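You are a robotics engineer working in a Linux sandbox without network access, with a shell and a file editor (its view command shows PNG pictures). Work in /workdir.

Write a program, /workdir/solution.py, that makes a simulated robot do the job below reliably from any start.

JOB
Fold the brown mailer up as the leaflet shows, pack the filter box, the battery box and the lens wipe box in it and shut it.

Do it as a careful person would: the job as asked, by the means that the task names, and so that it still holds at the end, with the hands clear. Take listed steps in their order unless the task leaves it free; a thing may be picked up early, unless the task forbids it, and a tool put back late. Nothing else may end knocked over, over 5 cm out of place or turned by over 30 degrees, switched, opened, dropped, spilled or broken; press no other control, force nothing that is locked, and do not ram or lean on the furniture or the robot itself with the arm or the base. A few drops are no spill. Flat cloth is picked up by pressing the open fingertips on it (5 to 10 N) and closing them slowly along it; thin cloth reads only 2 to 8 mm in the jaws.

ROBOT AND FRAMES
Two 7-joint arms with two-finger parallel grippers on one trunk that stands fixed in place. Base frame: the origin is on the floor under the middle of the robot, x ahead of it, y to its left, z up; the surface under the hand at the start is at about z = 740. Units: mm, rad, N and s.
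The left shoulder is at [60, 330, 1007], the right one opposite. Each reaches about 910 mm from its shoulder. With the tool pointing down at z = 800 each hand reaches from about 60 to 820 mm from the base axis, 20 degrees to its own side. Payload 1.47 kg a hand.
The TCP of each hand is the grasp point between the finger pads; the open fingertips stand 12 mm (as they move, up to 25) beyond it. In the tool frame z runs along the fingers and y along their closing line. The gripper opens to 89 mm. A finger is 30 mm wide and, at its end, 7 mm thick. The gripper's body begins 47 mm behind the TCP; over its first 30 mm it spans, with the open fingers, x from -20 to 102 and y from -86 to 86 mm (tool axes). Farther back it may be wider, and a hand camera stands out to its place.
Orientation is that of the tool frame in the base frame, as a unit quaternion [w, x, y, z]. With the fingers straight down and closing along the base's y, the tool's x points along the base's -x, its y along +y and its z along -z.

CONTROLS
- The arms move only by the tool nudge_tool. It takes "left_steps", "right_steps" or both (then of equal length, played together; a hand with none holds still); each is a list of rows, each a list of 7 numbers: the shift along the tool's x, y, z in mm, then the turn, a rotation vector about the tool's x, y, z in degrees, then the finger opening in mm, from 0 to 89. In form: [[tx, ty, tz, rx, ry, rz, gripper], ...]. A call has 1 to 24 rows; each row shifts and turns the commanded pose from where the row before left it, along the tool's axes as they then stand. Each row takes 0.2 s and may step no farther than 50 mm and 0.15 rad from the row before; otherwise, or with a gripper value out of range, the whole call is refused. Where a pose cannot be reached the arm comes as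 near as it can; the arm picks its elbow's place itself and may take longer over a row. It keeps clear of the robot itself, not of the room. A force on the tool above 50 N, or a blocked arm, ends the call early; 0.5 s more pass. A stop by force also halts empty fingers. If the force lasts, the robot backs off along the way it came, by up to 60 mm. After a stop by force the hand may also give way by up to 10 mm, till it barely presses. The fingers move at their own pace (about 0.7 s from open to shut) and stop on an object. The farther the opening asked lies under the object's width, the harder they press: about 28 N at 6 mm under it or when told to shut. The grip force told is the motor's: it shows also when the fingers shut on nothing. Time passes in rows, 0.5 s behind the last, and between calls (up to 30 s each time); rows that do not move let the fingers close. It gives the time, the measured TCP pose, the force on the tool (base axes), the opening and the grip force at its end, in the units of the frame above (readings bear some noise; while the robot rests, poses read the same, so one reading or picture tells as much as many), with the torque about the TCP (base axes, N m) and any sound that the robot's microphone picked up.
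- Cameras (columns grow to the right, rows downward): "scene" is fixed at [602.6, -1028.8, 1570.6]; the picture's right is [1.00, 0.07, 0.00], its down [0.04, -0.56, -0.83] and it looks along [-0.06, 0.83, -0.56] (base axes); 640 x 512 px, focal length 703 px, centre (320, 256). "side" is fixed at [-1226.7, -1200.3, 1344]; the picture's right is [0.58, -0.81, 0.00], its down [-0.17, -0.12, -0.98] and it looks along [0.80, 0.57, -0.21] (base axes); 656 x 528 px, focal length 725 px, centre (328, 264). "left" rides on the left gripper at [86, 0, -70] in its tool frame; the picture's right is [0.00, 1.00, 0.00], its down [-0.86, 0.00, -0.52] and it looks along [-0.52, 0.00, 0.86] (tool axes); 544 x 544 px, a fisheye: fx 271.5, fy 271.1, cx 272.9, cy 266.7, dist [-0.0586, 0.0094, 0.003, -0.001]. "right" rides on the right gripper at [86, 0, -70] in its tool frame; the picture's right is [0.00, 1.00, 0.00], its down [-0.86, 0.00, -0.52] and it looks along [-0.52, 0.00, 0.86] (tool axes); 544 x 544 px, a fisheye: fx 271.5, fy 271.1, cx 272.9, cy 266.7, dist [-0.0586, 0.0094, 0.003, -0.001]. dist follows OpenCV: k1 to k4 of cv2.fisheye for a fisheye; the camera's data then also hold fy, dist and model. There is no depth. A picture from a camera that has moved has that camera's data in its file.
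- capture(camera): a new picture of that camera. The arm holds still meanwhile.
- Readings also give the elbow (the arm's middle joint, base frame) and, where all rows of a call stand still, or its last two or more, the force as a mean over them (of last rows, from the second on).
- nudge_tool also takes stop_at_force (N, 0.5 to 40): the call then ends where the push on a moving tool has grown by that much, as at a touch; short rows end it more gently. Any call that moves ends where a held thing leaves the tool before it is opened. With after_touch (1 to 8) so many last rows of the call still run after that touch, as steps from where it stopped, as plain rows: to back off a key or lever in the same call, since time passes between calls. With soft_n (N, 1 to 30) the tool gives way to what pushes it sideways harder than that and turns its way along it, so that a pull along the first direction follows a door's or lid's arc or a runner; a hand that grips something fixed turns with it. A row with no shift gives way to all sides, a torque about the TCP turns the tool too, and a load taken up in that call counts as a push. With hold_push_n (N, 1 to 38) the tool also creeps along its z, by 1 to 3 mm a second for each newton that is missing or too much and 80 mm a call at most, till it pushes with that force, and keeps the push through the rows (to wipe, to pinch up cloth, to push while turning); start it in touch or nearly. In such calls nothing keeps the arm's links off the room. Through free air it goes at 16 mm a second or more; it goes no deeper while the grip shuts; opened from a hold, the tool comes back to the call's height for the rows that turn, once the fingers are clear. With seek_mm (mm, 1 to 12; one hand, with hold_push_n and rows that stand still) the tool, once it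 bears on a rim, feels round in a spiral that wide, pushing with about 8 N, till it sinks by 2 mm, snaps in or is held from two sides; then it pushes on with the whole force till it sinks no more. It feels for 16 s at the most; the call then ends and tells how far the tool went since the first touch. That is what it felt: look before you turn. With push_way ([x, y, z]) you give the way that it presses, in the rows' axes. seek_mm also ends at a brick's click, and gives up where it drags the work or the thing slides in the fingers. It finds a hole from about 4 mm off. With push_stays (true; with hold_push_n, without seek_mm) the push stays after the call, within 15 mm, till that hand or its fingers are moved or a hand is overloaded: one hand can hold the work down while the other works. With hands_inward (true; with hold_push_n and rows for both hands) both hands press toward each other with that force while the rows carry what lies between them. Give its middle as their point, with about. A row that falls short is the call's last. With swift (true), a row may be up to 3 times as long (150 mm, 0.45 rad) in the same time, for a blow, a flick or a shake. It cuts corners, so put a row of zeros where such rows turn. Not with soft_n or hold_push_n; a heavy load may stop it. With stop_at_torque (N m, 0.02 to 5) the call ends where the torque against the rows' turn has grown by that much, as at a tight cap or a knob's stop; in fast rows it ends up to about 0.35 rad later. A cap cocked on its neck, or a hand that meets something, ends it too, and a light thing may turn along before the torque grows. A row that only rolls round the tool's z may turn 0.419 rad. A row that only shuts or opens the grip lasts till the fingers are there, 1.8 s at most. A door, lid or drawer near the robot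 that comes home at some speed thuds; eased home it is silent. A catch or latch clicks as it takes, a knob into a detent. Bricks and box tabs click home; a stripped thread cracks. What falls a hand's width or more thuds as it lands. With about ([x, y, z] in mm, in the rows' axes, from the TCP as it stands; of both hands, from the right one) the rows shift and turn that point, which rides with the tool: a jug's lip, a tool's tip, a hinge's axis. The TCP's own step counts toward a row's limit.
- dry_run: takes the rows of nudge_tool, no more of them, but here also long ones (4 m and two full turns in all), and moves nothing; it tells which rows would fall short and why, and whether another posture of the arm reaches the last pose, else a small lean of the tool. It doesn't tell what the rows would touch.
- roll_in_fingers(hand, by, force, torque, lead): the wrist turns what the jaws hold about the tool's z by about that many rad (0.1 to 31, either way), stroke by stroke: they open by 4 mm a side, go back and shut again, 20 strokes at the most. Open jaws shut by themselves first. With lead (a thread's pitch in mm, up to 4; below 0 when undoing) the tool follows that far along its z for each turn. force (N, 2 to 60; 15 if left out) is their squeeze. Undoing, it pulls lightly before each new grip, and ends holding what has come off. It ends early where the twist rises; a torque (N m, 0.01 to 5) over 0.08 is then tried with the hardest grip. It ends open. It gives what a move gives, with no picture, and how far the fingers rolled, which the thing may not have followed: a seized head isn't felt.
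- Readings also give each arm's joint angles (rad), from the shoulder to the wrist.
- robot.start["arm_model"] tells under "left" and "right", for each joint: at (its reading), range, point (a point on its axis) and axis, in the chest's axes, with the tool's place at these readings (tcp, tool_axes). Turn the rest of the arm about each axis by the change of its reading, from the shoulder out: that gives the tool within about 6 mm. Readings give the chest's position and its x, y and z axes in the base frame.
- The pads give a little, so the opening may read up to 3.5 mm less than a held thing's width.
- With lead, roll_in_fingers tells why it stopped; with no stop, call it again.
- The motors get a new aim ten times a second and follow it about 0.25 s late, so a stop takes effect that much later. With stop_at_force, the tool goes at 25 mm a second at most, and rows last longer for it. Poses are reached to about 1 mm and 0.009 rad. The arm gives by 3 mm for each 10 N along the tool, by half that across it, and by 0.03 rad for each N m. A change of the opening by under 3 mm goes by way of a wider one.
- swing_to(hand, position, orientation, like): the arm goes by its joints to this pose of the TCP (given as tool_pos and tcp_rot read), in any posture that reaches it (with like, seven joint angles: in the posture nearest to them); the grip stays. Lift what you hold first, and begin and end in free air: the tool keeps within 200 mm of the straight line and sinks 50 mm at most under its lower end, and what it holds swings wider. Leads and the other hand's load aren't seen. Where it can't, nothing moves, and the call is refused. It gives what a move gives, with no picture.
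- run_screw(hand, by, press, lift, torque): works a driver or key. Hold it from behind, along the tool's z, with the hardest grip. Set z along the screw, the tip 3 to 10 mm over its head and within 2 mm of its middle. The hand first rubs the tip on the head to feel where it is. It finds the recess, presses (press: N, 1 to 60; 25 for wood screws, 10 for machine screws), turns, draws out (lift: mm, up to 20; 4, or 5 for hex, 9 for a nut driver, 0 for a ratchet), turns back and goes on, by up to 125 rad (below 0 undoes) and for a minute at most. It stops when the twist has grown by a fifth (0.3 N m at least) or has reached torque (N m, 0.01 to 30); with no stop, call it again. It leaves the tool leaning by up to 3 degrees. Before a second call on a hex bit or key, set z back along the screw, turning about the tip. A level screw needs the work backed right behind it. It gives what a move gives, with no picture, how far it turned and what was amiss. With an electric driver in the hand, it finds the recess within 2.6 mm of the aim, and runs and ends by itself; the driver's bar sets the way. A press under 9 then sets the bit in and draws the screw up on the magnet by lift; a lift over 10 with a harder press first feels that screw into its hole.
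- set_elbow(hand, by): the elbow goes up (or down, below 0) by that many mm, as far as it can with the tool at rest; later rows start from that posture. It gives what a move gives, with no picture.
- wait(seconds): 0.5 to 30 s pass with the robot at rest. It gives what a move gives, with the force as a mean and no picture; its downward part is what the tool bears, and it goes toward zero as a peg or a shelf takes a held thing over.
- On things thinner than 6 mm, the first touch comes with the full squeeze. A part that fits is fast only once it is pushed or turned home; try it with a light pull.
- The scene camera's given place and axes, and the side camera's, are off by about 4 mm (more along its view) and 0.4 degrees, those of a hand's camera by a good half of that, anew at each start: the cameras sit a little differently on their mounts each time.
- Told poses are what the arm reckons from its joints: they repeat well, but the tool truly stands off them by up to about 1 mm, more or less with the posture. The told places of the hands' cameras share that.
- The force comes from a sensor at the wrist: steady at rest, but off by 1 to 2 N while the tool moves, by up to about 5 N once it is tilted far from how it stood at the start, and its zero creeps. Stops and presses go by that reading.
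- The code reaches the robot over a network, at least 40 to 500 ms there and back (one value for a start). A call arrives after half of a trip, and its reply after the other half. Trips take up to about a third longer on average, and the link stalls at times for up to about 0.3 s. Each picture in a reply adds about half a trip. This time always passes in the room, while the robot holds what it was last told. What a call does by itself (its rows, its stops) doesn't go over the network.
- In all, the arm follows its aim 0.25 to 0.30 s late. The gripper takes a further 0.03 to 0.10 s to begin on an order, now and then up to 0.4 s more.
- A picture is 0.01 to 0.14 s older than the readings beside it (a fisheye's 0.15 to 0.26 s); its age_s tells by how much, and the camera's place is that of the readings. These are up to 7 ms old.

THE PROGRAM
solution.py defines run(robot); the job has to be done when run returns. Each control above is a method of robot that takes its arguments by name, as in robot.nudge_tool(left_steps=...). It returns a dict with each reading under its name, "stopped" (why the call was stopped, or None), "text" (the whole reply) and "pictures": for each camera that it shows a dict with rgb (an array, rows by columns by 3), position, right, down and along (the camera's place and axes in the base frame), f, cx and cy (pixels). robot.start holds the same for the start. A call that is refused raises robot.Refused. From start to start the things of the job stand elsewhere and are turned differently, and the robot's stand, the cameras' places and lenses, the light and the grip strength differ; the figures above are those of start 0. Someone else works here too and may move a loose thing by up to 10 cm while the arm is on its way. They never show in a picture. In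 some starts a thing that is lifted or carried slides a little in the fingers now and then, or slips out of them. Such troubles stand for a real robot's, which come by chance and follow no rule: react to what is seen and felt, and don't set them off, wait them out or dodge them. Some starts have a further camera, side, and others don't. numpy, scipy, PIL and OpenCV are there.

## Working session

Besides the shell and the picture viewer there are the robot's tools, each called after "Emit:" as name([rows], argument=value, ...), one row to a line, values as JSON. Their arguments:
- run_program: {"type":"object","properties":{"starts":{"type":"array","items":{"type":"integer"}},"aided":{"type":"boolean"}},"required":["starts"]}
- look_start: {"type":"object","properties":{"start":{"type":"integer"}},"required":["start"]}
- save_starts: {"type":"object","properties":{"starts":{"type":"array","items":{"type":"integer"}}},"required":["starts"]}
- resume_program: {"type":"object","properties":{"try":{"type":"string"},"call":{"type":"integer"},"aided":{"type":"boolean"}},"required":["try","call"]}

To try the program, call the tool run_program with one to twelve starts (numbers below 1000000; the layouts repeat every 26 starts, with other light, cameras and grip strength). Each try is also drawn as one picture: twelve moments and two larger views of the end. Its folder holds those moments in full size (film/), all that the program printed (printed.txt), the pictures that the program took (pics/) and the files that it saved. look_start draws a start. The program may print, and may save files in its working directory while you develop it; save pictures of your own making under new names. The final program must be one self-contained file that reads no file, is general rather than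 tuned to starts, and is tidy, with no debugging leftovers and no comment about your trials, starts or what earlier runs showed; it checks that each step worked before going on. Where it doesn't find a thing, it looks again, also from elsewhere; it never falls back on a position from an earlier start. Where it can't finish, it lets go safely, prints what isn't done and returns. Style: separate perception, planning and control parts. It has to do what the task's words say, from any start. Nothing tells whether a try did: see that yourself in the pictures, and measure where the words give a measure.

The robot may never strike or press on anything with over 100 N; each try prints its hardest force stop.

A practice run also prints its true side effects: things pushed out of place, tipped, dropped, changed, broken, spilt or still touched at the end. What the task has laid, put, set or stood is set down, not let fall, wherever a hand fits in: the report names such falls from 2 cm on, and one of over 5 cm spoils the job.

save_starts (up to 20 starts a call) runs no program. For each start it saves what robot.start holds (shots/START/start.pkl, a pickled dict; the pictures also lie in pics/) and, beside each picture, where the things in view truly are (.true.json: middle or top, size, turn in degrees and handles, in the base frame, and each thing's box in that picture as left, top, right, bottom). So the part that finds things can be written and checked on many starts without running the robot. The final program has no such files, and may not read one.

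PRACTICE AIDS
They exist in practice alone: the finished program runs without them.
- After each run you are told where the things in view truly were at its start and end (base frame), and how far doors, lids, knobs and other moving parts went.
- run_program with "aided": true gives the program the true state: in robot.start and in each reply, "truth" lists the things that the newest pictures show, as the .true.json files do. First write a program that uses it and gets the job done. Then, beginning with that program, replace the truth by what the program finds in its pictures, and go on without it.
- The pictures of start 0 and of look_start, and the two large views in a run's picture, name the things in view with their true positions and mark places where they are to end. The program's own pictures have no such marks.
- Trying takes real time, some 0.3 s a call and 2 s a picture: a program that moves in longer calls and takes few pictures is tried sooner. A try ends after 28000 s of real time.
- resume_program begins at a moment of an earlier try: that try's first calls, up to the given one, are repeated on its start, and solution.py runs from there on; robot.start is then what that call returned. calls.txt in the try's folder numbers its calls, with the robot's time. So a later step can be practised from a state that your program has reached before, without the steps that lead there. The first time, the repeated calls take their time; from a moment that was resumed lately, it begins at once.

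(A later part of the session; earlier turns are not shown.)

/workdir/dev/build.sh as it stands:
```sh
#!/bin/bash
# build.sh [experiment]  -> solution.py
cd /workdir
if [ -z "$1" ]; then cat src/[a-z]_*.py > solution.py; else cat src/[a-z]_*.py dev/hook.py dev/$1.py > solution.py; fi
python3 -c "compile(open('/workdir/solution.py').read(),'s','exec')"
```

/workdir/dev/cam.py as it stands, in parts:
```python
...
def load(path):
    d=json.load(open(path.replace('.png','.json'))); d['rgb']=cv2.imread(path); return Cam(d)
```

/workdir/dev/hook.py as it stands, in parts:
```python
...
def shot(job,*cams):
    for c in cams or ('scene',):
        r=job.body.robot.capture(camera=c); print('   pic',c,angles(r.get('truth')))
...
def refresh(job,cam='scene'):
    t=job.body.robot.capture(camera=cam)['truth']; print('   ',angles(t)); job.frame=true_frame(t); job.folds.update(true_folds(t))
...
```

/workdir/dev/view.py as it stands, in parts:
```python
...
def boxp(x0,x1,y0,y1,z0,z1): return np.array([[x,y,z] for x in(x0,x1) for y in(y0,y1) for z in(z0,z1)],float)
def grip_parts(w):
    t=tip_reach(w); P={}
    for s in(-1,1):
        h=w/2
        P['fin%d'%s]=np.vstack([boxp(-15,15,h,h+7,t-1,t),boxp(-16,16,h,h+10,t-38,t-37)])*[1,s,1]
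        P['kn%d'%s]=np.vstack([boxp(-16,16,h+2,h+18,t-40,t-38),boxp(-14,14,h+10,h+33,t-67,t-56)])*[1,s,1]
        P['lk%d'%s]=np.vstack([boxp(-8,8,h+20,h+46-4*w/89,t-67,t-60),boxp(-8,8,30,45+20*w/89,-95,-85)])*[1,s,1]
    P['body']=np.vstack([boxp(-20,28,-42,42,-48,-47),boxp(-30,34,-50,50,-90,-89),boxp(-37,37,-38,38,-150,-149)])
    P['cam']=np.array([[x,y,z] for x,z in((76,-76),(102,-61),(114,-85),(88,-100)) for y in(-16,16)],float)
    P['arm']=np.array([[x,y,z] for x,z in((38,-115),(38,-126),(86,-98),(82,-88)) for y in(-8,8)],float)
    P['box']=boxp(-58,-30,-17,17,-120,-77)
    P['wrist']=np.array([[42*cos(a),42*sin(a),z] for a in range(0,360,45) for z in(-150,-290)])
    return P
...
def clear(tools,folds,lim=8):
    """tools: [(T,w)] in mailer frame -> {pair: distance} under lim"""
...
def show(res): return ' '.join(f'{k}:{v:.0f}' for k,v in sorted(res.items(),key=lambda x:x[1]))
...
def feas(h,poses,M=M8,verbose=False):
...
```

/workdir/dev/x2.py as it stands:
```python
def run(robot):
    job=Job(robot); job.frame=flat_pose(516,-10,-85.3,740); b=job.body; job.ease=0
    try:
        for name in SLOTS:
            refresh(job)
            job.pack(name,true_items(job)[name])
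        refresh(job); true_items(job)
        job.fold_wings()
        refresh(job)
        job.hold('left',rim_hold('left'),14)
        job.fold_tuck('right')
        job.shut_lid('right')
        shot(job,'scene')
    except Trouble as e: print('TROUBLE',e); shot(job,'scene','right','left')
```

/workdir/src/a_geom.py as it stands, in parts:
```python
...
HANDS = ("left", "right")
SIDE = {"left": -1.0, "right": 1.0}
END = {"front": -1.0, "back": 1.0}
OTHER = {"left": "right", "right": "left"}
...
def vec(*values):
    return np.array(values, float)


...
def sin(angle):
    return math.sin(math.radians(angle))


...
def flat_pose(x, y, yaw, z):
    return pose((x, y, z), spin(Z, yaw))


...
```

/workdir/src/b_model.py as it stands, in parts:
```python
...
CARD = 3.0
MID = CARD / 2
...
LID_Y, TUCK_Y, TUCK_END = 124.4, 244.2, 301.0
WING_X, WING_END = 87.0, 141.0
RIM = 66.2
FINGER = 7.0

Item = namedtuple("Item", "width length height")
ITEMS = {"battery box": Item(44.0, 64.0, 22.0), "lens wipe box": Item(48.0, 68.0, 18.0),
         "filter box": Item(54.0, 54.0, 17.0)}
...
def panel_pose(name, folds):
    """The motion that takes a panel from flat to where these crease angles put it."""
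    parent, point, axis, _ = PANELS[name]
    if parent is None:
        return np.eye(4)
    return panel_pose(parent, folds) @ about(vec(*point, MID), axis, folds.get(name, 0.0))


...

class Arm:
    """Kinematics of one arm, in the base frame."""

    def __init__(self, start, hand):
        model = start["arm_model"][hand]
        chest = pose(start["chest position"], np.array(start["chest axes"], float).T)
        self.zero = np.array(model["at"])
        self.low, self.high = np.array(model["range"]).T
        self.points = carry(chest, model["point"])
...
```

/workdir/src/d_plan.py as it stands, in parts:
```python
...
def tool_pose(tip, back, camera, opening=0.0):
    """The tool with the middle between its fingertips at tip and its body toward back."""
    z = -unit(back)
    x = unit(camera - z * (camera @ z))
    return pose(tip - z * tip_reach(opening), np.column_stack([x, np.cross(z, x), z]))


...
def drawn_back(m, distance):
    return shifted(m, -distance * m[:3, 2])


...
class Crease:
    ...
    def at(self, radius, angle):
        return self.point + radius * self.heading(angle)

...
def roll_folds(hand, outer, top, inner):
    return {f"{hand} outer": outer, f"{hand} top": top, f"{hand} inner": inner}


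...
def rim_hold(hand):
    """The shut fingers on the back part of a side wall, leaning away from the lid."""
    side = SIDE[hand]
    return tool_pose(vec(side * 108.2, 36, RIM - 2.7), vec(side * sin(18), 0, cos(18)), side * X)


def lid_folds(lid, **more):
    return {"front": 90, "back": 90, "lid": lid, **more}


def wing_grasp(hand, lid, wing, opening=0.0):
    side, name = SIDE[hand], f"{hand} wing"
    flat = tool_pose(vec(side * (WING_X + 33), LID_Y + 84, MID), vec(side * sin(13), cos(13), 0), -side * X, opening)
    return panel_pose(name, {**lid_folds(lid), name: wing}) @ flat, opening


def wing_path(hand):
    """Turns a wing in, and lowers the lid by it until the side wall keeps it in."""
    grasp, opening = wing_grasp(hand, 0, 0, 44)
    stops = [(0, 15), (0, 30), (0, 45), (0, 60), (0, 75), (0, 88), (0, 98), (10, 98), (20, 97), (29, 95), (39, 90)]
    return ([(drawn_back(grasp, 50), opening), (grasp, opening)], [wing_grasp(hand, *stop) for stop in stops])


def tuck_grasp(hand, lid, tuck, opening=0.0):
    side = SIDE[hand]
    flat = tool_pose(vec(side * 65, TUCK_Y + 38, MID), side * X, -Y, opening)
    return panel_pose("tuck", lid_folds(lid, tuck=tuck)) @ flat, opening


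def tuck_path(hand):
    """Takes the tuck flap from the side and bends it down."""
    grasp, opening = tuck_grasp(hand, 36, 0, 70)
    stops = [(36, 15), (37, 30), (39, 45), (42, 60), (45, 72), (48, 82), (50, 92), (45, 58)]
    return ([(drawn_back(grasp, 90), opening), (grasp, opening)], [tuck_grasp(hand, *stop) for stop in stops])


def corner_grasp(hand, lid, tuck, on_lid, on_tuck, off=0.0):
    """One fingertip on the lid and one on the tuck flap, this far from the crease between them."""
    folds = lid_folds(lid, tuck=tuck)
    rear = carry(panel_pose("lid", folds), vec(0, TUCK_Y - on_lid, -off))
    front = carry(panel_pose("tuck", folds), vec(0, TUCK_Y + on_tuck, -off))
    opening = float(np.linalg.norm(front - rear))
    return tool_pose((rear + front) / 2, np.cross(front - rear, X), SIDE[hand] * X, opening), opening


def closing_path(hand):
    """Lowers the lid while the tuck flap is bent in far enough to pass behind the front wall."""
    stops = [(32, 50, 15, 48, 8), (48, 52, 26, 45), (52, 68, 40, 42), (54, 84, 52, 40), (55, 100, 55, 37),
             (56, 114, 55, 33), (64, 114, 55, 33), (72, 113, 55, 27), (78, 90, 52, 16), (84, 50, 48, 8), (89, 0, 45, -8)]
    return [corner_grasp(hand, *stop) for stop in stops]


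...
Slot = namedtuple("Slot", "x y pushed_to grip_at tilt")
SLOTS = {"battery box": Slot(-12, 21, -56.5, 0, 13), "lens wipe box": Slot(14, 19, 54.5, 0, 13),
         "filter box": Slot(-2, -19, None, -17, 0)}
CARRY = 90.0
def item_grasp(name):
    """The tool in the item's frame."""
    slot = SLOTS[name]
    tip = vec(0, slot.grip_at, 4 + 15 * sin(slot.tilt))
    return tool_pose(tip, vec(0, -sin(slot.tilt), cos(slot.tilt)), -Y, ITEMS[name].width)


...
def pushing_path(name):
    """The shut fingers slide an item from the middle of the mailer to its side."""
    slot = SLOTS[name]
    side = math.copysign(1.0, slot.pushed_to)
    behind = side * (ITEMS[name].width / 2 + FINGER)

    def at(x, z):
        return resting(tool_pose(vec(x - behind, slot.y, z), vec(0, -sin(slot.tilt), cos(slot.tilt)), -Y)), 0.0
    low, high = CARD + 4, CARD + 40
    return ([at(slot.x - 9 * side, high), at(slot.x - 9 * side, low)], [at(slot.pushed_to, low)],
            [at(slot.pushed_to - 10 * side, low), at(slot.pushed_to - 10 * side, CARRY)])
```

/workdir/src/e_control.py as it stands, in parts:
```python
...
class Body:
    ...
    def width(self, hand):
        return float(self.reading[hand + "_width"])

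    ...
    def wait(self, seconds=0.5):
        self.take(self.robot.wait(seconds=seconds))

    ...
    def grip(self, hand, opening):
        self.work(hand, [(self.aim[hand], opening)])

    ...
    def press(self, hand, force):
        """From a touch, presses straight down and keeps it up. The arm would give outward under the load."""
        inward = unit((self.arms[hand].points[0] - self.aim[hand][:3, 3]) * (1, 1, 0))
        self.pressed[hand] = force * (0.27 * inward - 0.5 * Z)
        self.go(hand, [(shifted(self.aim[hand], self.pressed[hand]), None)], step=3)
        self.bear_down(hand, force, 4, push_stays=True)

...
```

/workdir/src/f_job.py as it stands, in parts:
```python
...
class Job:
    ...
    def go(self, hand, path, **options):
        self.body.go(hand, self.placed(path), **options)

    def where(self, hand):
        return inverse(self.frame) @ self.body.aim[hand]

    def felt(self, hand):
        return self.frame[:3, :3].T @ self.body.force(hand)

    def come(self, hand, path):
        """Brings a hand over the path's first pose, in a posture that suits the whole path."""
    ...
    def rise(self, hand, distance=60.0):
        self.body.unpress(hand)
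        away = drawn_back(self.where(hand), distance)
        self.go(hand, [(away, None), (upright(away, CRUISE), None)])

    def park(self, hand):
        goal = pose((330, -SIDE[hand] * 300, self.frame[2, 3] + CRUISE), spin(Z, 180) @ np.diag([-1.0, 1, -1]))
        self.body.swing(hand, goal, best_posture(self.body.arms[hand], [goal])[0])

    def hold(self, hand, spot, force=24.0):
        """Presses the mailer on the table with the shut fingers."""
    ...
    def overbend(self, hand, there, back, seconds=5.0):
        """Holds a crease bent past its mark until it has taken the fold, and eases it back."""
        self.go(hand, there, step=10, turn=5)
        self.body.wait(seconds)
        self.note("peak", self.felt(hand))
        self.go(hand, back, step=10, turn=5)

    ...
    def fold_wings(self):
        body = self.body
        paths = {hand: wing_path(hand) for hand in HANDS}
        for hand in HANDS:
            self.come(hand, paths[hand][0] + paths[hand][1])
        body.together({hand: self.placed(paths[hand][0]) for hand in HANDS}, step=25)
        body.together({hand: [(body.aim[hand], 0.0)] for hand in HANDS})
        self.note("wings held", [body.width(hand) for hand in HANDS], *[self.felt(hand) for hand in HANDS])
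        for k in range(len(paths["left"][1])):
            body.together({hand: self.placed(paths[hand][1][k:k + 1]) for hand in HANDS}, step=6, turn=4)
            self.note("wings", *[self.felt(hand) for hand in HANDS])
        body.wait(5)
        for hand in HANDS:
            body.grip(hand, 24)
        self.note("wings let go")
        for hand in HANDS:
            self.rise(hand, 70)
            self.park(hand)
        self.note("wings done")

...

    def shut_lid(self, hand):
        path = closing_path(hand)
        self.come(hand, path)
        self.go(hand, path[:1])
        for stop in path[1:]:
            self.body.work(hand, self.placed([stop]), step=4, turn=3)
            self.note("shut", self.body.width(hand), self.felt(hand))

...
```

View /workdir/pics/a.png

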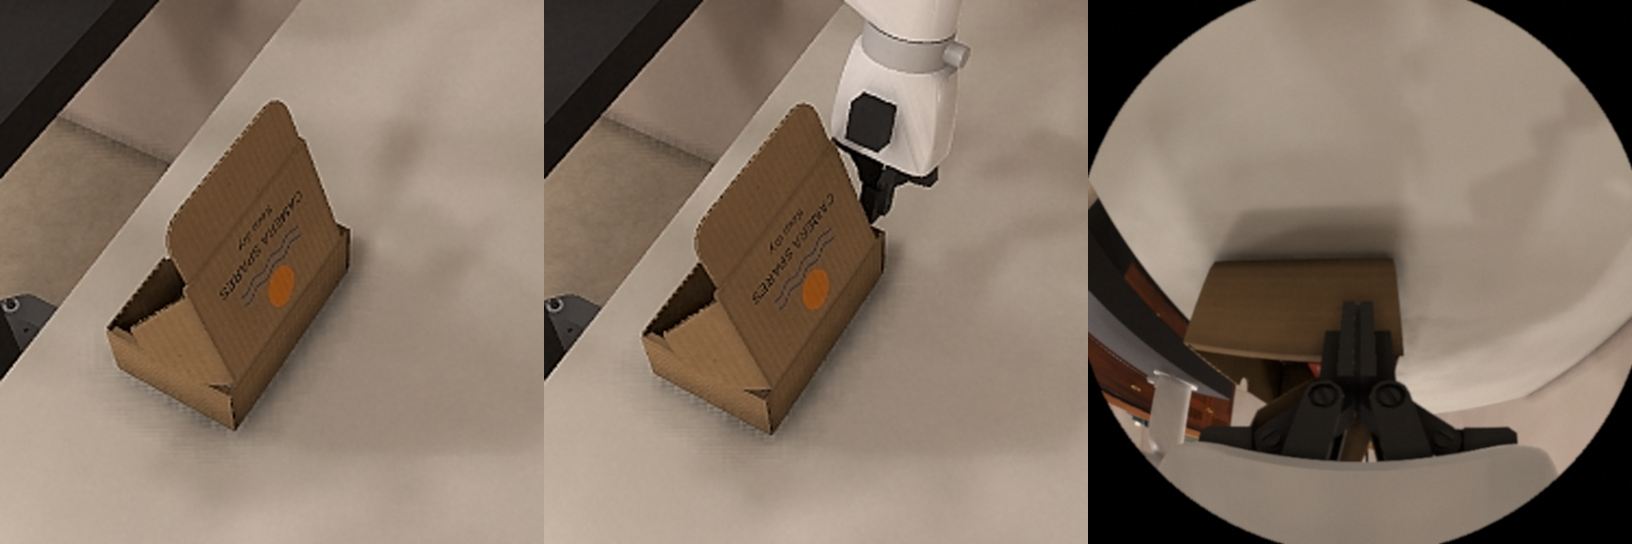

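```bash
cd /workdir
python3 - <<'E'
s=open('dev/view.py').read()
s=s.replace("boxp(-16,16,h,h+10,t-38,t-37)","boxp(-16,16,h,h+23,t-38,t-37)").replace("boxp(-16,16,h+2,h+18,t-40,t-38)","boxp(-16,16,h+2,h+23,t-40,t-38)")
open('dev/view.py','w').write(s)
s=open('src/b_model.py').read()
s=s.replace("FINGER = 7.0\n","")
s=s.replace("class Arm:",'''def finger_thickness(above_tip):
    return 7.0 + 0.42 * above_tip


class Arm:''')
open('src/b_model.py','w').write(s)
s=open('src/d_plan.py').read()
s=s.replace("behind = side * (ITEMS[name].width / 2 + FINGER)","behind = side * (ITEMS[name].width / 2 + finger_thickness(ITEMS[name].height - 4))")
s=s.replace("[at(slot.x - 9 * side, high), at(slot.x - 9 * side, low)]","[at(slot.x - 6 * side, high), at(slot.x - 6 * side, low)]")
s=s.replace("vec(side * (WING_X + 33), LID_Y + 84, MID)","vec(side * (WING_X + 30), LID_Y + 85, MID)")
s=s.replace("(20, 97), (29, 95), (39, 90)]","(20, 98), (30, 97), (38, 94), (HANDOVER, 89)]")
s=s.replace("def lid_folds(","HANDOVER = 46.0\n\n\ndef lid_folds(")
a=s.index("def tuck_grasp"); b=s.index("def corner_grasp")
s=s[:a]+'''def tuck_grasp(hand, lid, tuck, opening=0.0):
    side = SIDE[hand]
    flat = tool_pose(vec(side * 66, TUCK_Y + 40, MID), side * X, -Y, opening)
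    return panel_pose("tuck", lid_folds(lid, tuck=tuck)) @ flat, opening


def tuck_path(hand):
    """Takes the tuck flap from the side, sets the lid's crease by it and then bends it down."""
    grasp, opening = tuck_grasp(hand, HANDOVER, 0, 50)
    lower = [(55, 0), (65, 0), (75, 0), (84, 0)]
    bend = [(74, 10), (65, 25), (58, 40), (54, 55), (52, 70), (52, 84)]
    return ([(drawn_back(grasp, 90), opening), (grasp, opening)],
            *([tuck_grasp(hand, *stop) for stop in stops] for stops in (lower, bend, [(54, 52)])))


'''+s[b:]
s=s.replace("stops = [(32, 50, 15, 48, 8), (48, 52, 26, 45), (52, 68, 40, 42), (54, 84, 52, 40), (55, 100, 55, 37),\n             (56, 114, 55, 33),",
"stops = [(48, 45, 20, 48, 8), (56, 50, 26, 47), (56, 68, 40, 44), (56, 84, 52, 40), (56, 100, 55, 37),\n             (57, 114, 55, 33),")
open('src/d_plan.py','w').write(s)
s=open('src/f_job.py').read()
a=s.index("        body.wait(5)\n        for hand in HANDS:\n            body.grip(hand, 24)"); b=s.index("    def shut_lid")
s=s[:a]+'''
    def let_go(self, hand):
        self.body.grip(hand, 24)
        self.note("let go")
        self.rise(hand, 70)
        self.note("risen")

    def fold_tuck(self, hand):
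        reach, lower, bend, back = tuck_path(hand)
        self.let_go(hand)
        self.come(hand, reach + lower + bend)
        self.go(hand, reach, step=25)
        self.body.grip(hand, 0)
        self.note("tuck held", self.body.width(hand), self.felt(hand))
        self.let_go(OTHER[hand])
        self.hold(OTHER[hand], rim_hold(OTHER[hand]), 14.0)
        self.overbend(hand, lower, bend[:1])
        self.overbend(hand, bend[1:], back)
        self.let_go(hand)

'''+s[b:]
open('src/f_job.py','w').write(s)
s=open('dev/x2.py').read()
s=s.replace("        refresh(job)\n        job.hold('left',rim_hold('left'),14)\n","")
open('dev/x2.py','w').write(s)
E
cat > /tmp/t5.py <<'E'
exec(open('/workdir/dev/view.py').read())
B={'front':90,'back':90,**{f'{h} {w} ear':90 for h in HANDS for w in END},**roll_folds('right',90,90,90),**roll_folds('left',90,90,90)}
def worst(paths,skip=()):
    W={}
    for tools,F in paths:
        for k,v in clear(tools,F,lim=12).items(): W[k]=min(W.get(k,99),v)
    return show({k:v for k,v in W.items() if not any(w in k for w in skip)})
W=lambda w:{'left wing':w,'right wing':w}
st=[(0,0),(0, 45), (0, 98), (20, 97), (46, 90)]
print('wings',worst([([wing_grasp(h,l,w) for h in HANDS],{**B,'lid':l,**W(w)}) for l,w in st],('fin-1-left wing','fin1-left wing','fin1-right wing','fin-1-right wing')))
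print('hand',worst([([wing_grasp('left',46,90,24),tuck_grasp('right',46,0,50)],{**B,'lid':46,**W(90)})]))
H=(rim_hold('left'),0)
for l,t,o in [(84,0,0), (74,10,0), (58,40,0),(52, 84,0), (54, 52,24)]: print('tuck',l,t,worst([([H,tuck_grasp('right',l,t,o)],{**B,'lid':l,'tuck':t,**W(90)})],('0fin','0kn','1-tuck')))
print(worst([([H],{**B,'lid':l,**W(90)}) for l in(46,60,90)]))
for x,y in((510,-13),(545,-70)):
  M=flat_pose(x,y,-88,740)
  for h in HANDS:
    a,b=wing_path(h); feas(h,[m for m,_ in a+b],M)
  feas('right',[m for m,_ in sum(tuck_path('right'),[])],M)
E
python3 /tmp/t5.py; dev/build.sh x2
```

```text
wings 1body-tuck:11 0body-tuck:11
hand 0fin1-left wing:11 0fin-1-left wing:11
tuck 84 0 
tuck 74 10 
tuck 58 40 
tuck 52 84 1fin1-right wing:1
tuck 54 52 1fin1-right wing:10
0fin1-left outer:1 0fin-1-left top:1 0fin-1-left outer:1 0fin1-left top:1 0fin-1-left inner:3 0fin1-left inner:3 0fin-1-left wing:5 0fin1-left wing:5 0fin-1-left back ear:6 0fin1-left back ear:6 0fin-1-lid:6 0fin1-lid:6
left cost 0.95 min [  1.1    0.29  -1.47   1.43   0.31  -0.37  -1.58  51.93 140.07] max [  2.19   0.87  -0.87   2.65   0.72   1.5    0.62  83.51 247.08]
right cost 0.52 min [   0.97    0.23   -1.54    1.43    0.17   -0.56   -1.67   57.14 -177.94] max [  2.15   0.83  -0.77   2.77   0.57   1.49   0.87  76.37 -90.59]
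right cost 0.30 min [  -0.26   -0.24   -0.03    1.94    0.08    1.23   -2.07   89.45 -343.23] max [  -0.13    0.61    0.41    2.37    1.47    1.73    0.99  111.62 -193.4 ]
left cost 1.04 min [ -0.02   0.21  -0.15   1.08  -1.86   0.5   -1.11  48.18 269.61] max [  0.95   0.52   0.49   2.31   0.01   1.58   2.48  86.09 332.39]
right cost 0.78 min [   0.76    0.28   -1.48    1.33    0.22   -0.78   -1.77   53.31 -234.96] max [   1.92    0.67   -0.71    2.77    0.58    1.52    0.64   76.9  -124.21]
right cost 0.27 min [  -0.44   -0.14    0.04    1.87    0.04    1.29   -1.98   88.03 -393.53] max [  -0.2     0.67    0.35    2.23    1.34    1.77    0.88  111.44 -250.4 ]
```

```bash
cd /workdir && sed -i 's/(52, 70), (52, 84)\]/(52, 70), (52, 81)]/' src/d_plan.py && dev/build.sh x2
```

```text
(no output)
```

Emit:
resume_program(try="048_start8", call=223, aided=true)

```text
start 8: the program ran to its end; ended at 672 s after 105 calls; force stops 0; side effects: spares box lid is still touched; spares box left roll is still touched; picture: runs/050_start8/film.png
truly, at the start (base frame, mm): brown mailer middle [519.0, -3.0, 741.0], turned -88.0 degrees; filter box middle [422.0, 283.0, 748.0], turned 164.0 degrees; brown mailer inside top [523.0, -2.0, 743.0], turned -88.0 degrees; battery box middle [412.0, -294.0, 751.0], turned -157.0 degrees; lens wipe box middle [686.0, -254.0, 749.0], turned 56.0 degrees; brown mailer right inner wall middle [526.0, -202.0, 741.0], turned to 0.0 degrees (shut 90.0, open 0.0); brown mailer right wall top middle [525.0, -167.0, 741.0], turned to 0.0 degrees (shut 90.0, open 0.0); brown mailer right front ear middle [432.0, -128.0, 741.0], turned to -0.0 degrees (shut 90.0, open 0.0); brown mailer right outer wall middle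 [524.0, -133.0, 741.0], turned to 0.0 degrees (shut 90.0, open 0.0); brown mailer right back ear middle [615.0, -122.0, 741.0], turned to 0.0 degrees (shut 90.0, open 0.0); brown mailer left front ear middle [423.0, 116.0, 741.0], turned to -0.0 degrees (shut 90.0, open 0.0); brown mailer front wall middle [426.0, -6.0, 741.0], turned to 0.0 degrees (shut 90.0, open 0.0); brown mailer left outer wall middle [515.0, 127.0, 741.0], turned to 0.0 degrees (shut 90.0, open 0.0); brown mailer left wall top middle [513.0, 162.0, 741.0], turned to 0.0 degrees (shut 90.0, open 0.0); brown mailer left inner wall middle [512.0, 196.0, 741.0], turned to 0.0 degrees (shut 90.0, open 0.0); brown mailer right lid wing middle [708.0, -106.0, 741.0], turned to 0.0 degrees (shut 90.0, open 0.0)
truly, at the end (base frame, mm): brown mailer middle [518.0, -28.0, 741.0], turned -83.0 degrees; filter box middle [499.0, -21.0, 762.0], turned 8.0 degrees; brown mailer inside top [522.0, -27.0, 743.0], turned -83.0 degrees; battery box middle [533.0, 34.0, 754.0], turned -87.0 degrees; lens wipe box middle [538.0, -59.0, 752.0], turned 98.0 degrees; brown mailer lid middle [519.0, -28.0, 805.0], turned to 89.1 degrees (shut 90.0, open 0.0); brown mailer left wall top middle [507.0, 67.0, 805.0], turned to 88.2 degrees (shut 90.0, open 0.0); brown mailer tuck flap middle [460.0, -34.0, 777.0], turned to 90.2 degrees (shut 90.0, open 0.0); brown mailer left lid wing middle [508.0, 59.0, 782.0], turned to 88.1 degrees (shut 90.0, open 0.0); brown mailer front wall middle [455.0, -35.0, 773.0], turned to 86.9 degrees (shut 90.0, open 0.0); brown mailer left outer wall middle [507.0, 70.0, 773.0], turned to 89.6 degrees (shut 90.0, open 0.0); brown mailer left inner wall middle [507.0, 63.0, 774.0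], turned to 92.0 degrees (shut 90.0, open 0.0); brown mailer right wall top middle [529.0, -122.0, 804.0], turned to 92.3 degrees (shut 90.0, open 0.0); brown mailer right lid wing middle [528.0, -115.0, 782.0], turned to 88.5 degrees (shut 90.0, open 0.0); brown mailer back wall middle [579.0, -21.0, 773.0], turned to 90.5 degrees (shut 90.0, open 0.0); brown mailer right front ear middle [493.0, -126.0, 773.0], turned to 89.5 degrees (shut 90.0, open 0.0)
truly, parts that move: brown mailer right inner wall turns from 90 (shut) to 0 (open) degrees: 0 at the start, 0 to 86.2 on the way, 86.2 at the end; brown mailer right wall top turns from 90 (shut) to 0 (open) degrees: 0 at the start, 0 to 95 on the way, 92.3 at the end; brown mailer right front ear turns from 90 (shut) to 0 (open) degrees: -0 at the start, -0 to 89.5 on the way, 89.5 at the end; brown mailer right outer wall turns from 90 (shut) to 0 (open) degrees: 0 at the start, 0 to 89.6 on the way, 89.6 at the end; brown mailer right back ear turns from 90 (shut) to 0 (open) degrees: 0 at the start, 0 to 89.6 on the way, 89.6 at the end; brown mailer left front ear turns from 90 (shut) to 0 (open) degrees: -0 at the start, -0 to 89.5 on the way, 89.5 at the end; brown mailer front wall turns from 90 (shut) to 0 (open) degrees: 0 at the start, 0 to 87.1 on the way, 86.9 at the end; brown mailer left outer wall turns from 90 (shut) to 0 (open) degrees: 0 at the start, 0 to 89.6 on the way, 89.6 at the end
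box [-59.4  22.2] z 754.0 yaw -3 tilt 0
     lens wipe box [32.5 17.3] z 752.0 yaw 1 tilt 0
583.7 wings held [2.6 2.6] [-0.8 -0.   0. ] [-0.2 -0.2 -0.6] | lid=3 ~510,-27,742_y-86
585.1 wings [-1.4  0.2  0.5] [ 0.2  0.7 -0.4] | Llidw=15 Rlidw=15 t1
587.3 wings [-0.1  0.5  0.8] [-0.8  0.8 -1.6] | Llidw=30 Rlidw=30 ~511,-27,742_y-86
588.9 wings [-0.3 -0.1  1. ] [-0.2  0.3 -2.2] | Llidw=45 Rlidw=45 lid=4 ~510,-28,742_y-86
590.4 wings [1.1 0.5 0.6] [-1.3  0.9 -1.1] | Llidw=60 Rlidw=60 ~512,-27,743_y-86 t1
592.0 wings [2.  0.7 0. ] [-2.4  0.6 -1.1] | Llidw=74 Rlidw=75 ~511,-28,742_y-86
593.5 wings [2.2 0.7 1.7] [-1.9  0.2 -1.9] | Llidw=87 Rlidw=88 ~512,-29,743_y-85 t1
594.7 wings [2.4 0.9 1.6] [-2.6  0.5 -1.9] | Llidw=97 Rlidw=98 lid=3 ~511,-29,743_y-85 t1
596.2 wings [2.1 1.2 2.5] [-1.8  0.5 -1.7] | lid=13 ~512,-28,743_y-86 t1
597.6 wings [2.  1.8 2. ] [-1.3  1.1 -1.2] | Lin=91 Rin=86 lid=20 ~514,-28,742_y-85
599.0 wings [2.1 2.5 2.4] [-1.5  1.1 -1.4] | Llidw=96 Ltop=88 lid=28 ~515,-27,742_y-85
600.2 wings [1.7 2.8 2.9] [-0.7  1.6 -2.1] | Llidw=93 Rlidw=94 Rtop=93 ~514,-27,742_y-85
601.4 wings [1.5 3.  2.8] [ 0.8  1.8 -0.7] | Llidw=88 Rlidw=89 ~514,-27,742_y-86
602.3 let go | Rlidw=88
605.1 risen | b=91 lid=44 ~514,-26,742_y-85
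614.2 tuck held 3.3 [-0.1  3.  -1.4] | Llidw=89 ~513,-26,741_y-86
615.2 let go | Llidw=88
617.8 risen | ~513,-26,741_y-85
624.0 touched [-0.3 -0.3 -0.9] |
626.5 held [-0.1 -0.3 -1.3] [-2.4  0.6 14.9] | ~513,-26,741_y-86
635.1 peak [-1.5  2.5 -0.4] | Llidw=89 Rlidw=89 ~514,-26,741_y-85
645.0 peak [-0.7  2.  -1.6] | Llidw=88 Rlidw=88 tuck=79 ~515,-27,742_y-85
647.8 let go | tuck=45 ~514,-27,741_y-85
651.1 risen | lid=54
659.1 shut 68.3 [-0.3 -0.4  0.6] | lid=56 tuck=49
660.5 shut 71.9 [-0.4 -1.6  1.6] | tuck=66 ~515,-27,741_y-85
661.9 shut 72.3 [ 0.8 -3.3  1.7] | tuck=80 ~516,-27,742_y-84
   >> stopped in row 2 (right hand): the held thing left the tool; the commanded pose is now the measured one
663.9 shut 63.4 [ 1.9 -2.9  0.7] | lid=58 tuck=95 ~518,-28,742_y-84
665.2 shut 54.5 [ 1.7 -3.   1.8] | tuck=108 ~518,-28,742_y-83
666.6 shut 54.1 [ 1.8 -2.2  2.2] | lid=64 ~518,-28,741_y-83
667.8 shut 54.8 [ 2.2 -2.8  3.6] | lid=69 tuck=106
669.0 shut 56.4 [0.  2.8 2.1] | Llidw=89 Rlidw=89 lid=76 tuck=99
670.5 shut 55.4 [-0.1  2.2  2.4] | lid=83 tuck=95
671.5 shut 36.3 [-0.3 -0.5  1.7] | Lin=92 Llidw=88 Rlidw=88 Rtop=92 lid=89 tuck=90
   pic scene Lbe=90 Lfe=90 Lin=92 Llidw=88 Lout=90 Ltop=88 Rlidw=88 Rtop=92 f=87 lid=89 tuck=90 ~518,-28,741 y-83
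```

```bash
cd /workdir && head -32 runs/050_start8/printed.txt | cut -c1-150; grep -n -E "swing|capture" runs/050_start8/calls.txt | tail -22 | tr '\n' ';'; tail -1 runs/050_start8/calls.txt
```

```text
    Lfe=90 Lin=90 Lout=90 Ltop=89 Rfe=90 Rin=85 Rlidw=-1 Rout=90 Rtop=95 ~510,-13,742 y-86
     filter box [-301.7  -65.6] z 748.0 yaw 70 tilt 0
     battery box [ 272.9 -119.3] z 751.0 yaw -71 tilt 0
     lens wipe box [253.7 157. ] z 749.0 yaw -38 tilt 0
475.9 options [0.9 2.5] | Lfe=90 Lin=90 Lout=90 Ltop=89 Rfe=90 Rin=85 Rlidw=-1 Rout=90 Rtop=95 ~510,-13,742_y-86
485.1 gripped 43.9 [ 0.2  0.1 -0.5] | Rbe=90 b=86 f=87
487.8 lifted 43.9 [ 0.5  0.3 -0.8] |
494.3 set down [ 0.9 -0.2 -0. ] | Lbe=90
503.0 pushed [ 0.7  0.2 -0.3] |
    Lfe=90 Lin=90 Lout=90 Ltop=89 Rfe=90 Rin=85 Rlidw=-1 Rout=90 Rtop=95 ~510,-13,742 y-86
     filter box [-301.6  -65.6] z 748.0 yaw 70 tilt 0
     battery box [-54.3  20.9] z 754.0 yaw -0 tilt 0
     lens wipe box [253.9 156.9] z 749.0 yaw -38 tilt 0
510.9 options [3.4 2.2] |
520.6 gripped 47.5 [ 0.   0.2 -0.5] |
523.2 lifted 47.5 [-0.1 -0.1 -0.9] |
531.1 set down [ 0.4 -1.6  1.1] | ~510,-13,741_y-86
539.2 pushed [-2.5  0.4  5.4] | Rtop=94 ~514,-26,741_y-86
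    Lfe=90 Lout=90 Ltop=89 Rbe=90 Rfe=90 Rin=85 Rlidw=-1 Rout=90 Rtop=94 ~514,-26,741 y-86
     filter box [-315.3  -67.8] z 748.0 yaw 70 tilt 0
     battery box [-58.7  21.9] z 754.0 yaw -3 tilt 0
     lens wipe box [32.2 17.9] z 752.0 yaw 1 tilt 0
548.0 options [2.7 3.4 0.7 0.6] |
556.6 gripped 54.1 [-0.3 -0.3  0.2] |
559.2 lifted 54.1 [ 0.2 -0.1 -0.6] |
567.0 set down [ 1.1  2.3 15.5] | ~514,-27,741_y-86
    Lfe=90 Lout=90 Ltop=89 Rbe=90 Rfe=90 Rin=85 Rlidw=-1 Rout=90 Rtop=94 ~514,-27,741 y-86
     filter box [ -7.1 -15.9] z 763.0 yaw -89 tilt 26
     battery box [-59.4  22.2] z 754.0 yaw -3 tilt 0
     lens wipe box [32.5 17.3] z 752.0 yaw 1 tilt 0
583.7 wings held [2.6 2.6] [-0.8 -0.   0. ] [-0.2 -0.2 -0.6] | lid=3 ~510,-27,742_y-86
585.1 wings [-1.4  0.2  0.5] [ 0.2  0.7 -0.4] | Llidw=15 Rlidw=15 t1
222:222 475.8 s swing_to;223:223 475.9 s capture;224:224 475.9 s capture;225:225 476.0 s capture;226:226 479.7 s swing_to;242:242 510.9 s swing_to;243:243 511.0 s capture;244:244 511.1 s capture;245:245 515.3 s swing_to;261:261 548.0 s swing_to;262:262 548.0 s capture;263:263 548.1 s capture;264:264 551.2 s swing_to;276:276 574.5 s swing_to;277:277 574.6 s capture;278:278 574.6 s capture;279:279 576.9 s swing_to;280:280 579.8 s swing_to;297:297 609.2 s swing_to;302:302 620.3 s swing_to;315:315 654.6 s swing_to;328:328 671.5 s capture;328 671.5 s capture
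```

```bash
cd /workdir && python3 - <<'E'
s=open('src/d_plan.py').read()
s=s.replace('''SLOTS = {"battery box": Slot(-12, 21, -56.5, 0, 13), "lens wipe box": Slot(14, 19, 54.5, 0, 13),''','''SLOTS = {"lens wipe box": Slot(14, 19, 54.5, 0, 13), "battery box": Slot(-26, 21, -56.5, 0, 13),''')
s=s.replace("tip = vec(0, slot.grip_at, 4 + 15 * sin(slot.tilt))","tip = vec(0, slot.grip_at, 5.5 + 15 * sin(slot.tilt))")
s=s.replace("finger_thickness(ITEMS[name].height - 4))","finger_thickness(ITEMS[name].height - 7))")
s=s.replace("[at(slot.x - 6 * side, high), at(slot.x - 6 * side, low)]","[at(slot.x - 5 * side, high), at(slot.x - 5 * side, low)]")
s=s.replace("low, high = CARD + 4, CARD + 40","low, high = CARD + 8, CARD + 40")
s=s.replace("[at(slot.pushed_to - 10 * side, low), at(slot.pushed_to - 10 * side, CARRY)]","[at(slot.pushed_to - 8 * side, low), at(slot.pushed_to - 8 * side, CARRY)]")
open('src/d_plan.py','w').write(s)
E
cat > dev/x2.py <<'E'
def run(robot):
    job=Job(robot); job.frame=flat_pose(518,-28,-83,740); b=job.body; job.ease=0
    try:
        job.note('start')
        b.press('right',12); job.note('pressed',job.felt('right'),job.where('right')[:3,3]); b.wait(6); job.note('held')
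        job.rise('right'); job.note('up'); job.rise('left'); job.park('right'); job.park('left')
        for i in range(3): shot(job,'scene'); b.wait(20)
    except Trouble as e: print('TROUBLE',e); shot(job,'scene','right','left')
E
dev/build.sh x2
```

```text
(no output)
```

Emit:
resume_program(try="050_start8", call=328, aided=true)

```text
start 8: the program ran to its end; ended at 757 s after 14 calls; force stops 0; side effects: none; picture: runs/051_start8/film.png
truly, at the start (base frame, mm): brown mailer middle [519.0, -3.0, 741.0], turned -88.0 degrees; filter box middle [422.0, 283.0, 748.0], turned 164.0 degrees; brown mailer inside top [523.0, -2.0, 743.0], turned -88.0 degrees; battery box middle [412.0, -294.0, 751.0], turned -157.0 degrees; lens wipe box middle [686.0, -254.0, 749.0], turned 56.0 degrees; brown mailer right inner wall middle [526.0, -202.0, 741.0], turned to 0.0 degrees (shut 90.0, open 0.0); brown mailer right wall top middle [525.0, -167.0, 741.0], turned to 0.0 degrees (shut 90.0, open 0.0); brown mailer right front ear middle [432.0, -128.0, 741.0], turned to -0.0 degrees (shut 90.0, open 0.0); brown mailer right outer wall middle [524.0, -133.0, 741.0], turned to 0.0 degrees (shut 90.0, open 0.0); brown mailer right back ear middle [615.0, -122.0, 741.0], turned to 0.0 degrees (shut 90.0, open 0.0); brown mailer left front ear middle [423.0, 116.0, 741.0], turned to -0.0 degrees (shut 90.0, open 0.0); brown mailer front wall middle [426.0, -6.0, 741.0], turned to 0.0 degrees (shut 90.0, open 0.0); brown mailer left outer wall middle [515.0, 127.0, 741.0], turned to 0.0 degrees (shut 90.0, open 0.0); brown mailer left wall top middle [513.0, 162.0, 741.0], turned to 0.0 degrees (shut 90.0, open 0.0); brown mailer left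 inner wall middle [512.0, 196.0, 741.0], turned to 0.0 degrees (shut 90.0, open 0.0); brown mailer right lid wing middle [708.0, -106.0, 741.0], turned to 0.0 degrees (shut 90.0, open 0.0)
truly, at the end (base frame, mm): brown mailer middle [519.0, -29.0, 741.0], turned -83.0 degrees; filter box middle [500.0, -23.0, 762.0], turned 9.0 degrees; brown mailer inside top [523.0, -28.0, 743.0], turned -83.0 degrees; battery box middle [533.0, 33.0, 754.0], turned -86.0 degrees; lens wipe box middle [540.0, -60.0, 752.0], turned 99.0 degrees; brown mailer right wall top middle [531.0, -123.0, 804.0], turned to 92.0 degrees (shut 90.0, open 0.0); brown mailer right front ear middle [495.0, -128.0, 773.0], turned to 89.5 degrees (shut 90.0, open 0.0); brown mailer left wall top middle [507.0, 66.0, 805.0], turned to 88.2 degrees (shut 90.0, open 0.0); brown mailer right outer wall middle [531.0, -127.0, 773.0], turned to 89.6 degrees (shut 90.0, open 0.0); brown mailer right lid wing middle [530.0, -116.0, 779.0], turned to 87.9 degrees (shut 90.0, open 0.0); brown mailer right inner wall middle [530.0, -120.0, 773.0], turned to 88.4 degrees (shut 90.0, open 0.0); brown mailer left front ear middle [471.0, 61.0, 773.0], turned to 89.5 degrees (shut 90.0, open 0.0); brown mailer left outer wall middle [507.0, 69.0, 773.0], turned to 89.6 degrees (shut 90.0, open 0.0); brown mailer front wall middle [456.0, -37.0, 773.0], turned to 86.4 degrees (shut 90.0, open 0.0); brown mailer left lid wing middle [508.0, 58.0, 779.0], turned to 87.9 degrees (shut 90.0, open 0.0); brown mailer tuck flap middle [460.0, -36.0, 772.0], turned to 88.5 degrees (shut 90.0, open 0.0)
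truly, parts that move: brown mailer right inner wall turns from 90 (shut) to 0 (open) degrees: 0 at the start, 0 to 88.4 on the way, 88.4 at the end; brown mailer right wall top turns from 90 (shut) to 0 (open) degrees: 0 at the start, 0 to 95 on the way, 92 at the end; brown mailer right front ear turns from 90 (shut) to 0 (open) degrees: -0 at the start, -0 to 89.5 on the way, 89.5 at the end; brown mailer right outer wall turns from 90 (shut) to 0 (open) degrees: 0 at the start, 0 to 89.6 on the way, 89.6 at the end; brown mailer right back ear turns from 90 (shut) to 0 (open) degrees: 0 at the start, 0 to 89.6 on the way, 89.6 at the end; brown mailer left front ear turns from 90 (shut) to 0 (open) degrees: -0 at the start, -0 to 89.5 on the way, 89.5 at the end; brown mailer front wall turns from 90 (shut) to 0 (open) degrees: 0 at the start, 0 to 87.1 on the way, 86.4 at the end; brown mailer left outer wall turns from 90 (shut) to 0 (open) degrees: 0 at the start, 0 to 89.7 on the way, 89.6 at the end
672.9 start | Lbe=90 Lfe=90 Lin=92 Llidw=88 Lout=90 Ltop=88 Rlidw=89 Rtop=93 f=86 lid=86 tuck=93 ~519,-29,741_y-83
675.5 pressed [0.  2.  8.9] [ -0.8 -35.1  86.8] | Rlidw=88 Rtop=92 lid=91 tuck=88
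682.1 held |
685.4 up | b=91
   pic scene Lfe=90 Llidw=88 Lout=90 Ltop=88 Rfe=90 Rin=88 Rlidw=88 Rout=90 Rtop=92 f=86 tuck=88 ~519,-29,741 y-83
   pic scene Lfe=90 Llidw=88 Lout=90 Ltop=88 Rfe=90 Rin=88 Rlidw=88 Rout=90 Rtop=92 f=86 tuck=88 ~519,-29,741 y-83
   pic scene Lfe=90 Llidw=88 Lout=90 Ltop=88 Rfe=90 Rin=88 Rlidw=88 Rout=90 Rtop=92 f=86 tuck=88 ~519,-29,741 y-83
```

```bash
cd /workdir
ls dev; cat dev/cam.py; python3 - <<'E'
import json
for s in range(26):
    t={}
    for c in ('scene','left','right','side'):
        try:
            for x in json.load(open(f'/workdir/shots/{s}/pics/000_{c}.true.json'))['things']: t.setdefault(x['name'],x)
        except FileNotFoundError: pass
    j=json.load(open(f'/workdir/shots/{s}/pics/000_scene.json'))
    print(s,*[(n[:4],*map(int,t[n]['centre'][:2]),int(t[n]['yaw'])) if n in t else (n,None) for n in ('brown mailer','filter box','battery box','lens wipe box')],[int(v) for v in j['position']], [k for k in t if not k.startswith('brown') and 'box' not in k])
E
```

```text
a.png
b.png
build.sh
cam.py
crop.py
e1.py
hook.py
last.sh
lib0.py
m.png
mont.py
view.py
x1.py
x2.py
import numpy as np, cv2, json
class Cam:
    def __init__(s,d):
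        s.p=np.array(d['position'],float); s.R=np.array([d['right'],d['down'],d['along']],float)
        s.f=d['f']; s.fy=d.get('fy',s.f); s.cx=d['cx']; s.cy=d['cy']; s.k=np.array(d['dist']) if d.get('model')=='fisheye' else None
        s.rgb=d.get('rgb')
    def proj(s,P):
        q=(np.asarray(P,float)-s.p)@s.R.T
        if s.k is None: x=q[...,0]/q[...,2]; y=q[...,1]/q[...,2]
        else:
            r=np.hypot(q[...,0],q[...,1])+1e-9; t=np.arctan2(r,q[...,2]); t2=t*t
            td=t*(1+t2*(s.k[0]+t2*(s.k[1]+t2*(s.k[2]+t2*s.k[3])))); x=q[...,0]*td/r; y=q[...,1]*td/r
        return np.stack([s.f*x+s.cx,s.fy*y+s.cy],-1)
    def ray(s,uv):
        uv=np.asarray(uv,float); x=(uv[...,0]-s.cx)/s.f; y=(uv[...,1]-s.cy)/s.fy
        if s.k is None: d=np.stack([x,y,np.ones_like(x)],-1)
        else:
            td=np.hypot(x,y)+1e-9; t=td.copy()
            for _ in range(8):
                t2=t*t; t=td/(1+t2*(s.k[0]+t2*(s.k[1]+t2*(s.k[2]+t2*s.k[3]))))
            d=np.stack([x/td*np.sin(t),y/td*np.sin(t),np.cos(t)],-1)
        d=d@s.R; return d/np.linalg.norm(d,axis=-1,keepdims=True)
    def warp(s,P):
        uv=s.proj(P).astype(np.float32); return cv2.remap(s.rgb,uv[...,0],uv[...,1],cv2.INTER_CUBIC)
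def load(path):
    d=json.load(open(path.replace('.png','.json'))); d['rgb']=cv2.imread(path); return Cam(d)
0 ('brow', 542, 38, 58) ('filt', 543, 368, 162) ('batt', 497, -263, 1) ('lens', 636, -229, 21) [602, -1028, 1570] []
1 ('brow', 494, 91, -98) ('filt', 418, 334, -179) ('batt', 653, -289, 57) ('lens', 495, -235, -75) [161, -401, 1703] []
2 ('brow', 610, -15, 24) ('filt', 514, 443, 95) ('batt', 435, -276, -68) ('lens', 650, -242, -13) [779, -467, 1623] []
3 ('brow', 553, -239, -105) ('filt', 466, 208, -120) ('batt', 433, -475, -110) ('lens', 619, -503, 74) [872, -1052, 1726] []
4 ('brow', 572, -77, -63) ('filt', 568, 190, 15) ('batt', 593, -398, 110) ('lens', 739, -357, -53) [944, -703, 1531] []
5 ('brow', 556, -6, -104) ('filt', 519, 314, -149) ('batt', 475, -297, 112) ('lens', 711, -261, 115) [432, -708, 1388] []
6 ('brow', 496, -37, -71) ('filt', 527, 239, 44) ('batt', 448, -329, -108) ('lens', 712, -243, 3) [256, -730, 1416] []
7 ('brow', 530, -183, -65) ('filt', 507, 243, -2) ('batt', 799, -301, 64) ('lens', 734, -392, -17) [776, -646, 1627] []
8 ('brow', 519, -3, -88) ('filt', 422, 283, 164) ('batt', 412, -294, -157) ('lens', 686, -254, 56) [838, -460, 1630] []
9 ('brow', 537, -25, -107) ('filt', 496, 381, -44) ('batt', 419, -314, -45) ('lens', 545, -373, 75) [910, -898, 1787] []
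10 ('brow', 514, 81, -117) ('filt', 436, 343, -174) ('batt', 519, -264, -40) ('lens', 750, -253, 94) [-79, -410, 1516] []
11 ('brow', 546, -112, -87) ('filt', 633, 153, 83) ('batt', 627, -424, 40) ('lens', 773, -417, -127) [879, -839, 1384] []
12 ('brow', 462, 68, -112) ('filt', 328, 298, 148) ('batt', 396, -246, -138) ('lens', 575, -305, 16) [-32, 1, 1490] []
13 ('brow', 522, -83, -112) ('filt', 486, 256, 67) ('batt', 511, -388, -125) ('lens', 501, -509, 102) [854, -625, 1674] []
14 ('brow', 557, 185, -106) ('filt', 633, 482, 34) ('batt', 505, -116, 173) ('lens', 639, -186, 120) [239, -522, 1419] []
15 ('brow', 560, 44, -84) ('filt', 518, 348, 78) ('batt', 749, -136, 112) ('lens', 714, -250, 32) [841, -1378, 2232] []
16 ('brow', 440, 4, -120) ('filt', 575, 291, -24) ('batt', 383, -315, 61) ('lens', 599, -322, -180) [675, -527, 1642] []
17 ('brow', 540, -9, -103) ('filt', 495, 380, -11) ('batt', 500, -328, 167) ('lens', 633, -302, 67) [364, -711, 1461] []
18 ('brow', 549, 68, -100) ('filt', 512, 386, -87) ('batt', 501, -334, -26) ('lens', 750, -156, 161) [803, -533, 1640] []
19 ('brow', 456, 15, -124) ('filt', 387, 400, 101) ('batt', 572, -343, -65) ('lens', 349, -296, 134) [793, -785, 1848] []
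20 ('brow', 582, 33, 40) ('filt', 534, 376, -154) ('batt', 524, -203, 120) ('lens', 677, -242, 81) [951, -539, 1476] []
21 ('brow', 411, 175, -131) ('filt', 457, 471, -65) ('batt', 601, -195, -2) ('lens', 341, -225, -31) [263, -628, 1518] []
22 ('brow', 568, -14, -82) ('filt', 486, 288, 83) ('batt', 477, -259, -82) ('lens', 731, -308, 173) [515, -913, 1766] []
23 ('brow', 501, 43, -127) ('filt', 488, 381, -36) ('batt', 493, -202, -70) ('lens', 404, -224, 161) [-158, -415, 1373] []
24 ('brow', 528, 123, -101) ('filt', 428, 377, -148) ('batt', 534, -187, -145) ('lens', 751, -177, 96) [763, -369, 1649] []
25 ('brow', 516, 68, -93) ('filt', 427, 417, 165) ('batt', 381, -201, -41) ('lens', 605, -267, -57) [676, -423, 1674] []
```

```bash
cd /workdir && python3 - <<'E'
import cv2,numpy as np
ims=[cv2.resize(cv2.imread(f'shots/{s}/pics/000_scene.png'),(300,240),interpolation=cv2.INTER_AREA) for s in range(26)]
for s,i in enumerate(ims): cv2.putText(i,str(s),(4,18),0,0.7,(0,255,0),2)
ims+= [ims[0]*0]*4
cv2.imwrite('pics/a.png',np.vstack([np.hstack(ims[i:i+6]) for i in range(0,30,6)]))
E
```

```text
(no output)
```

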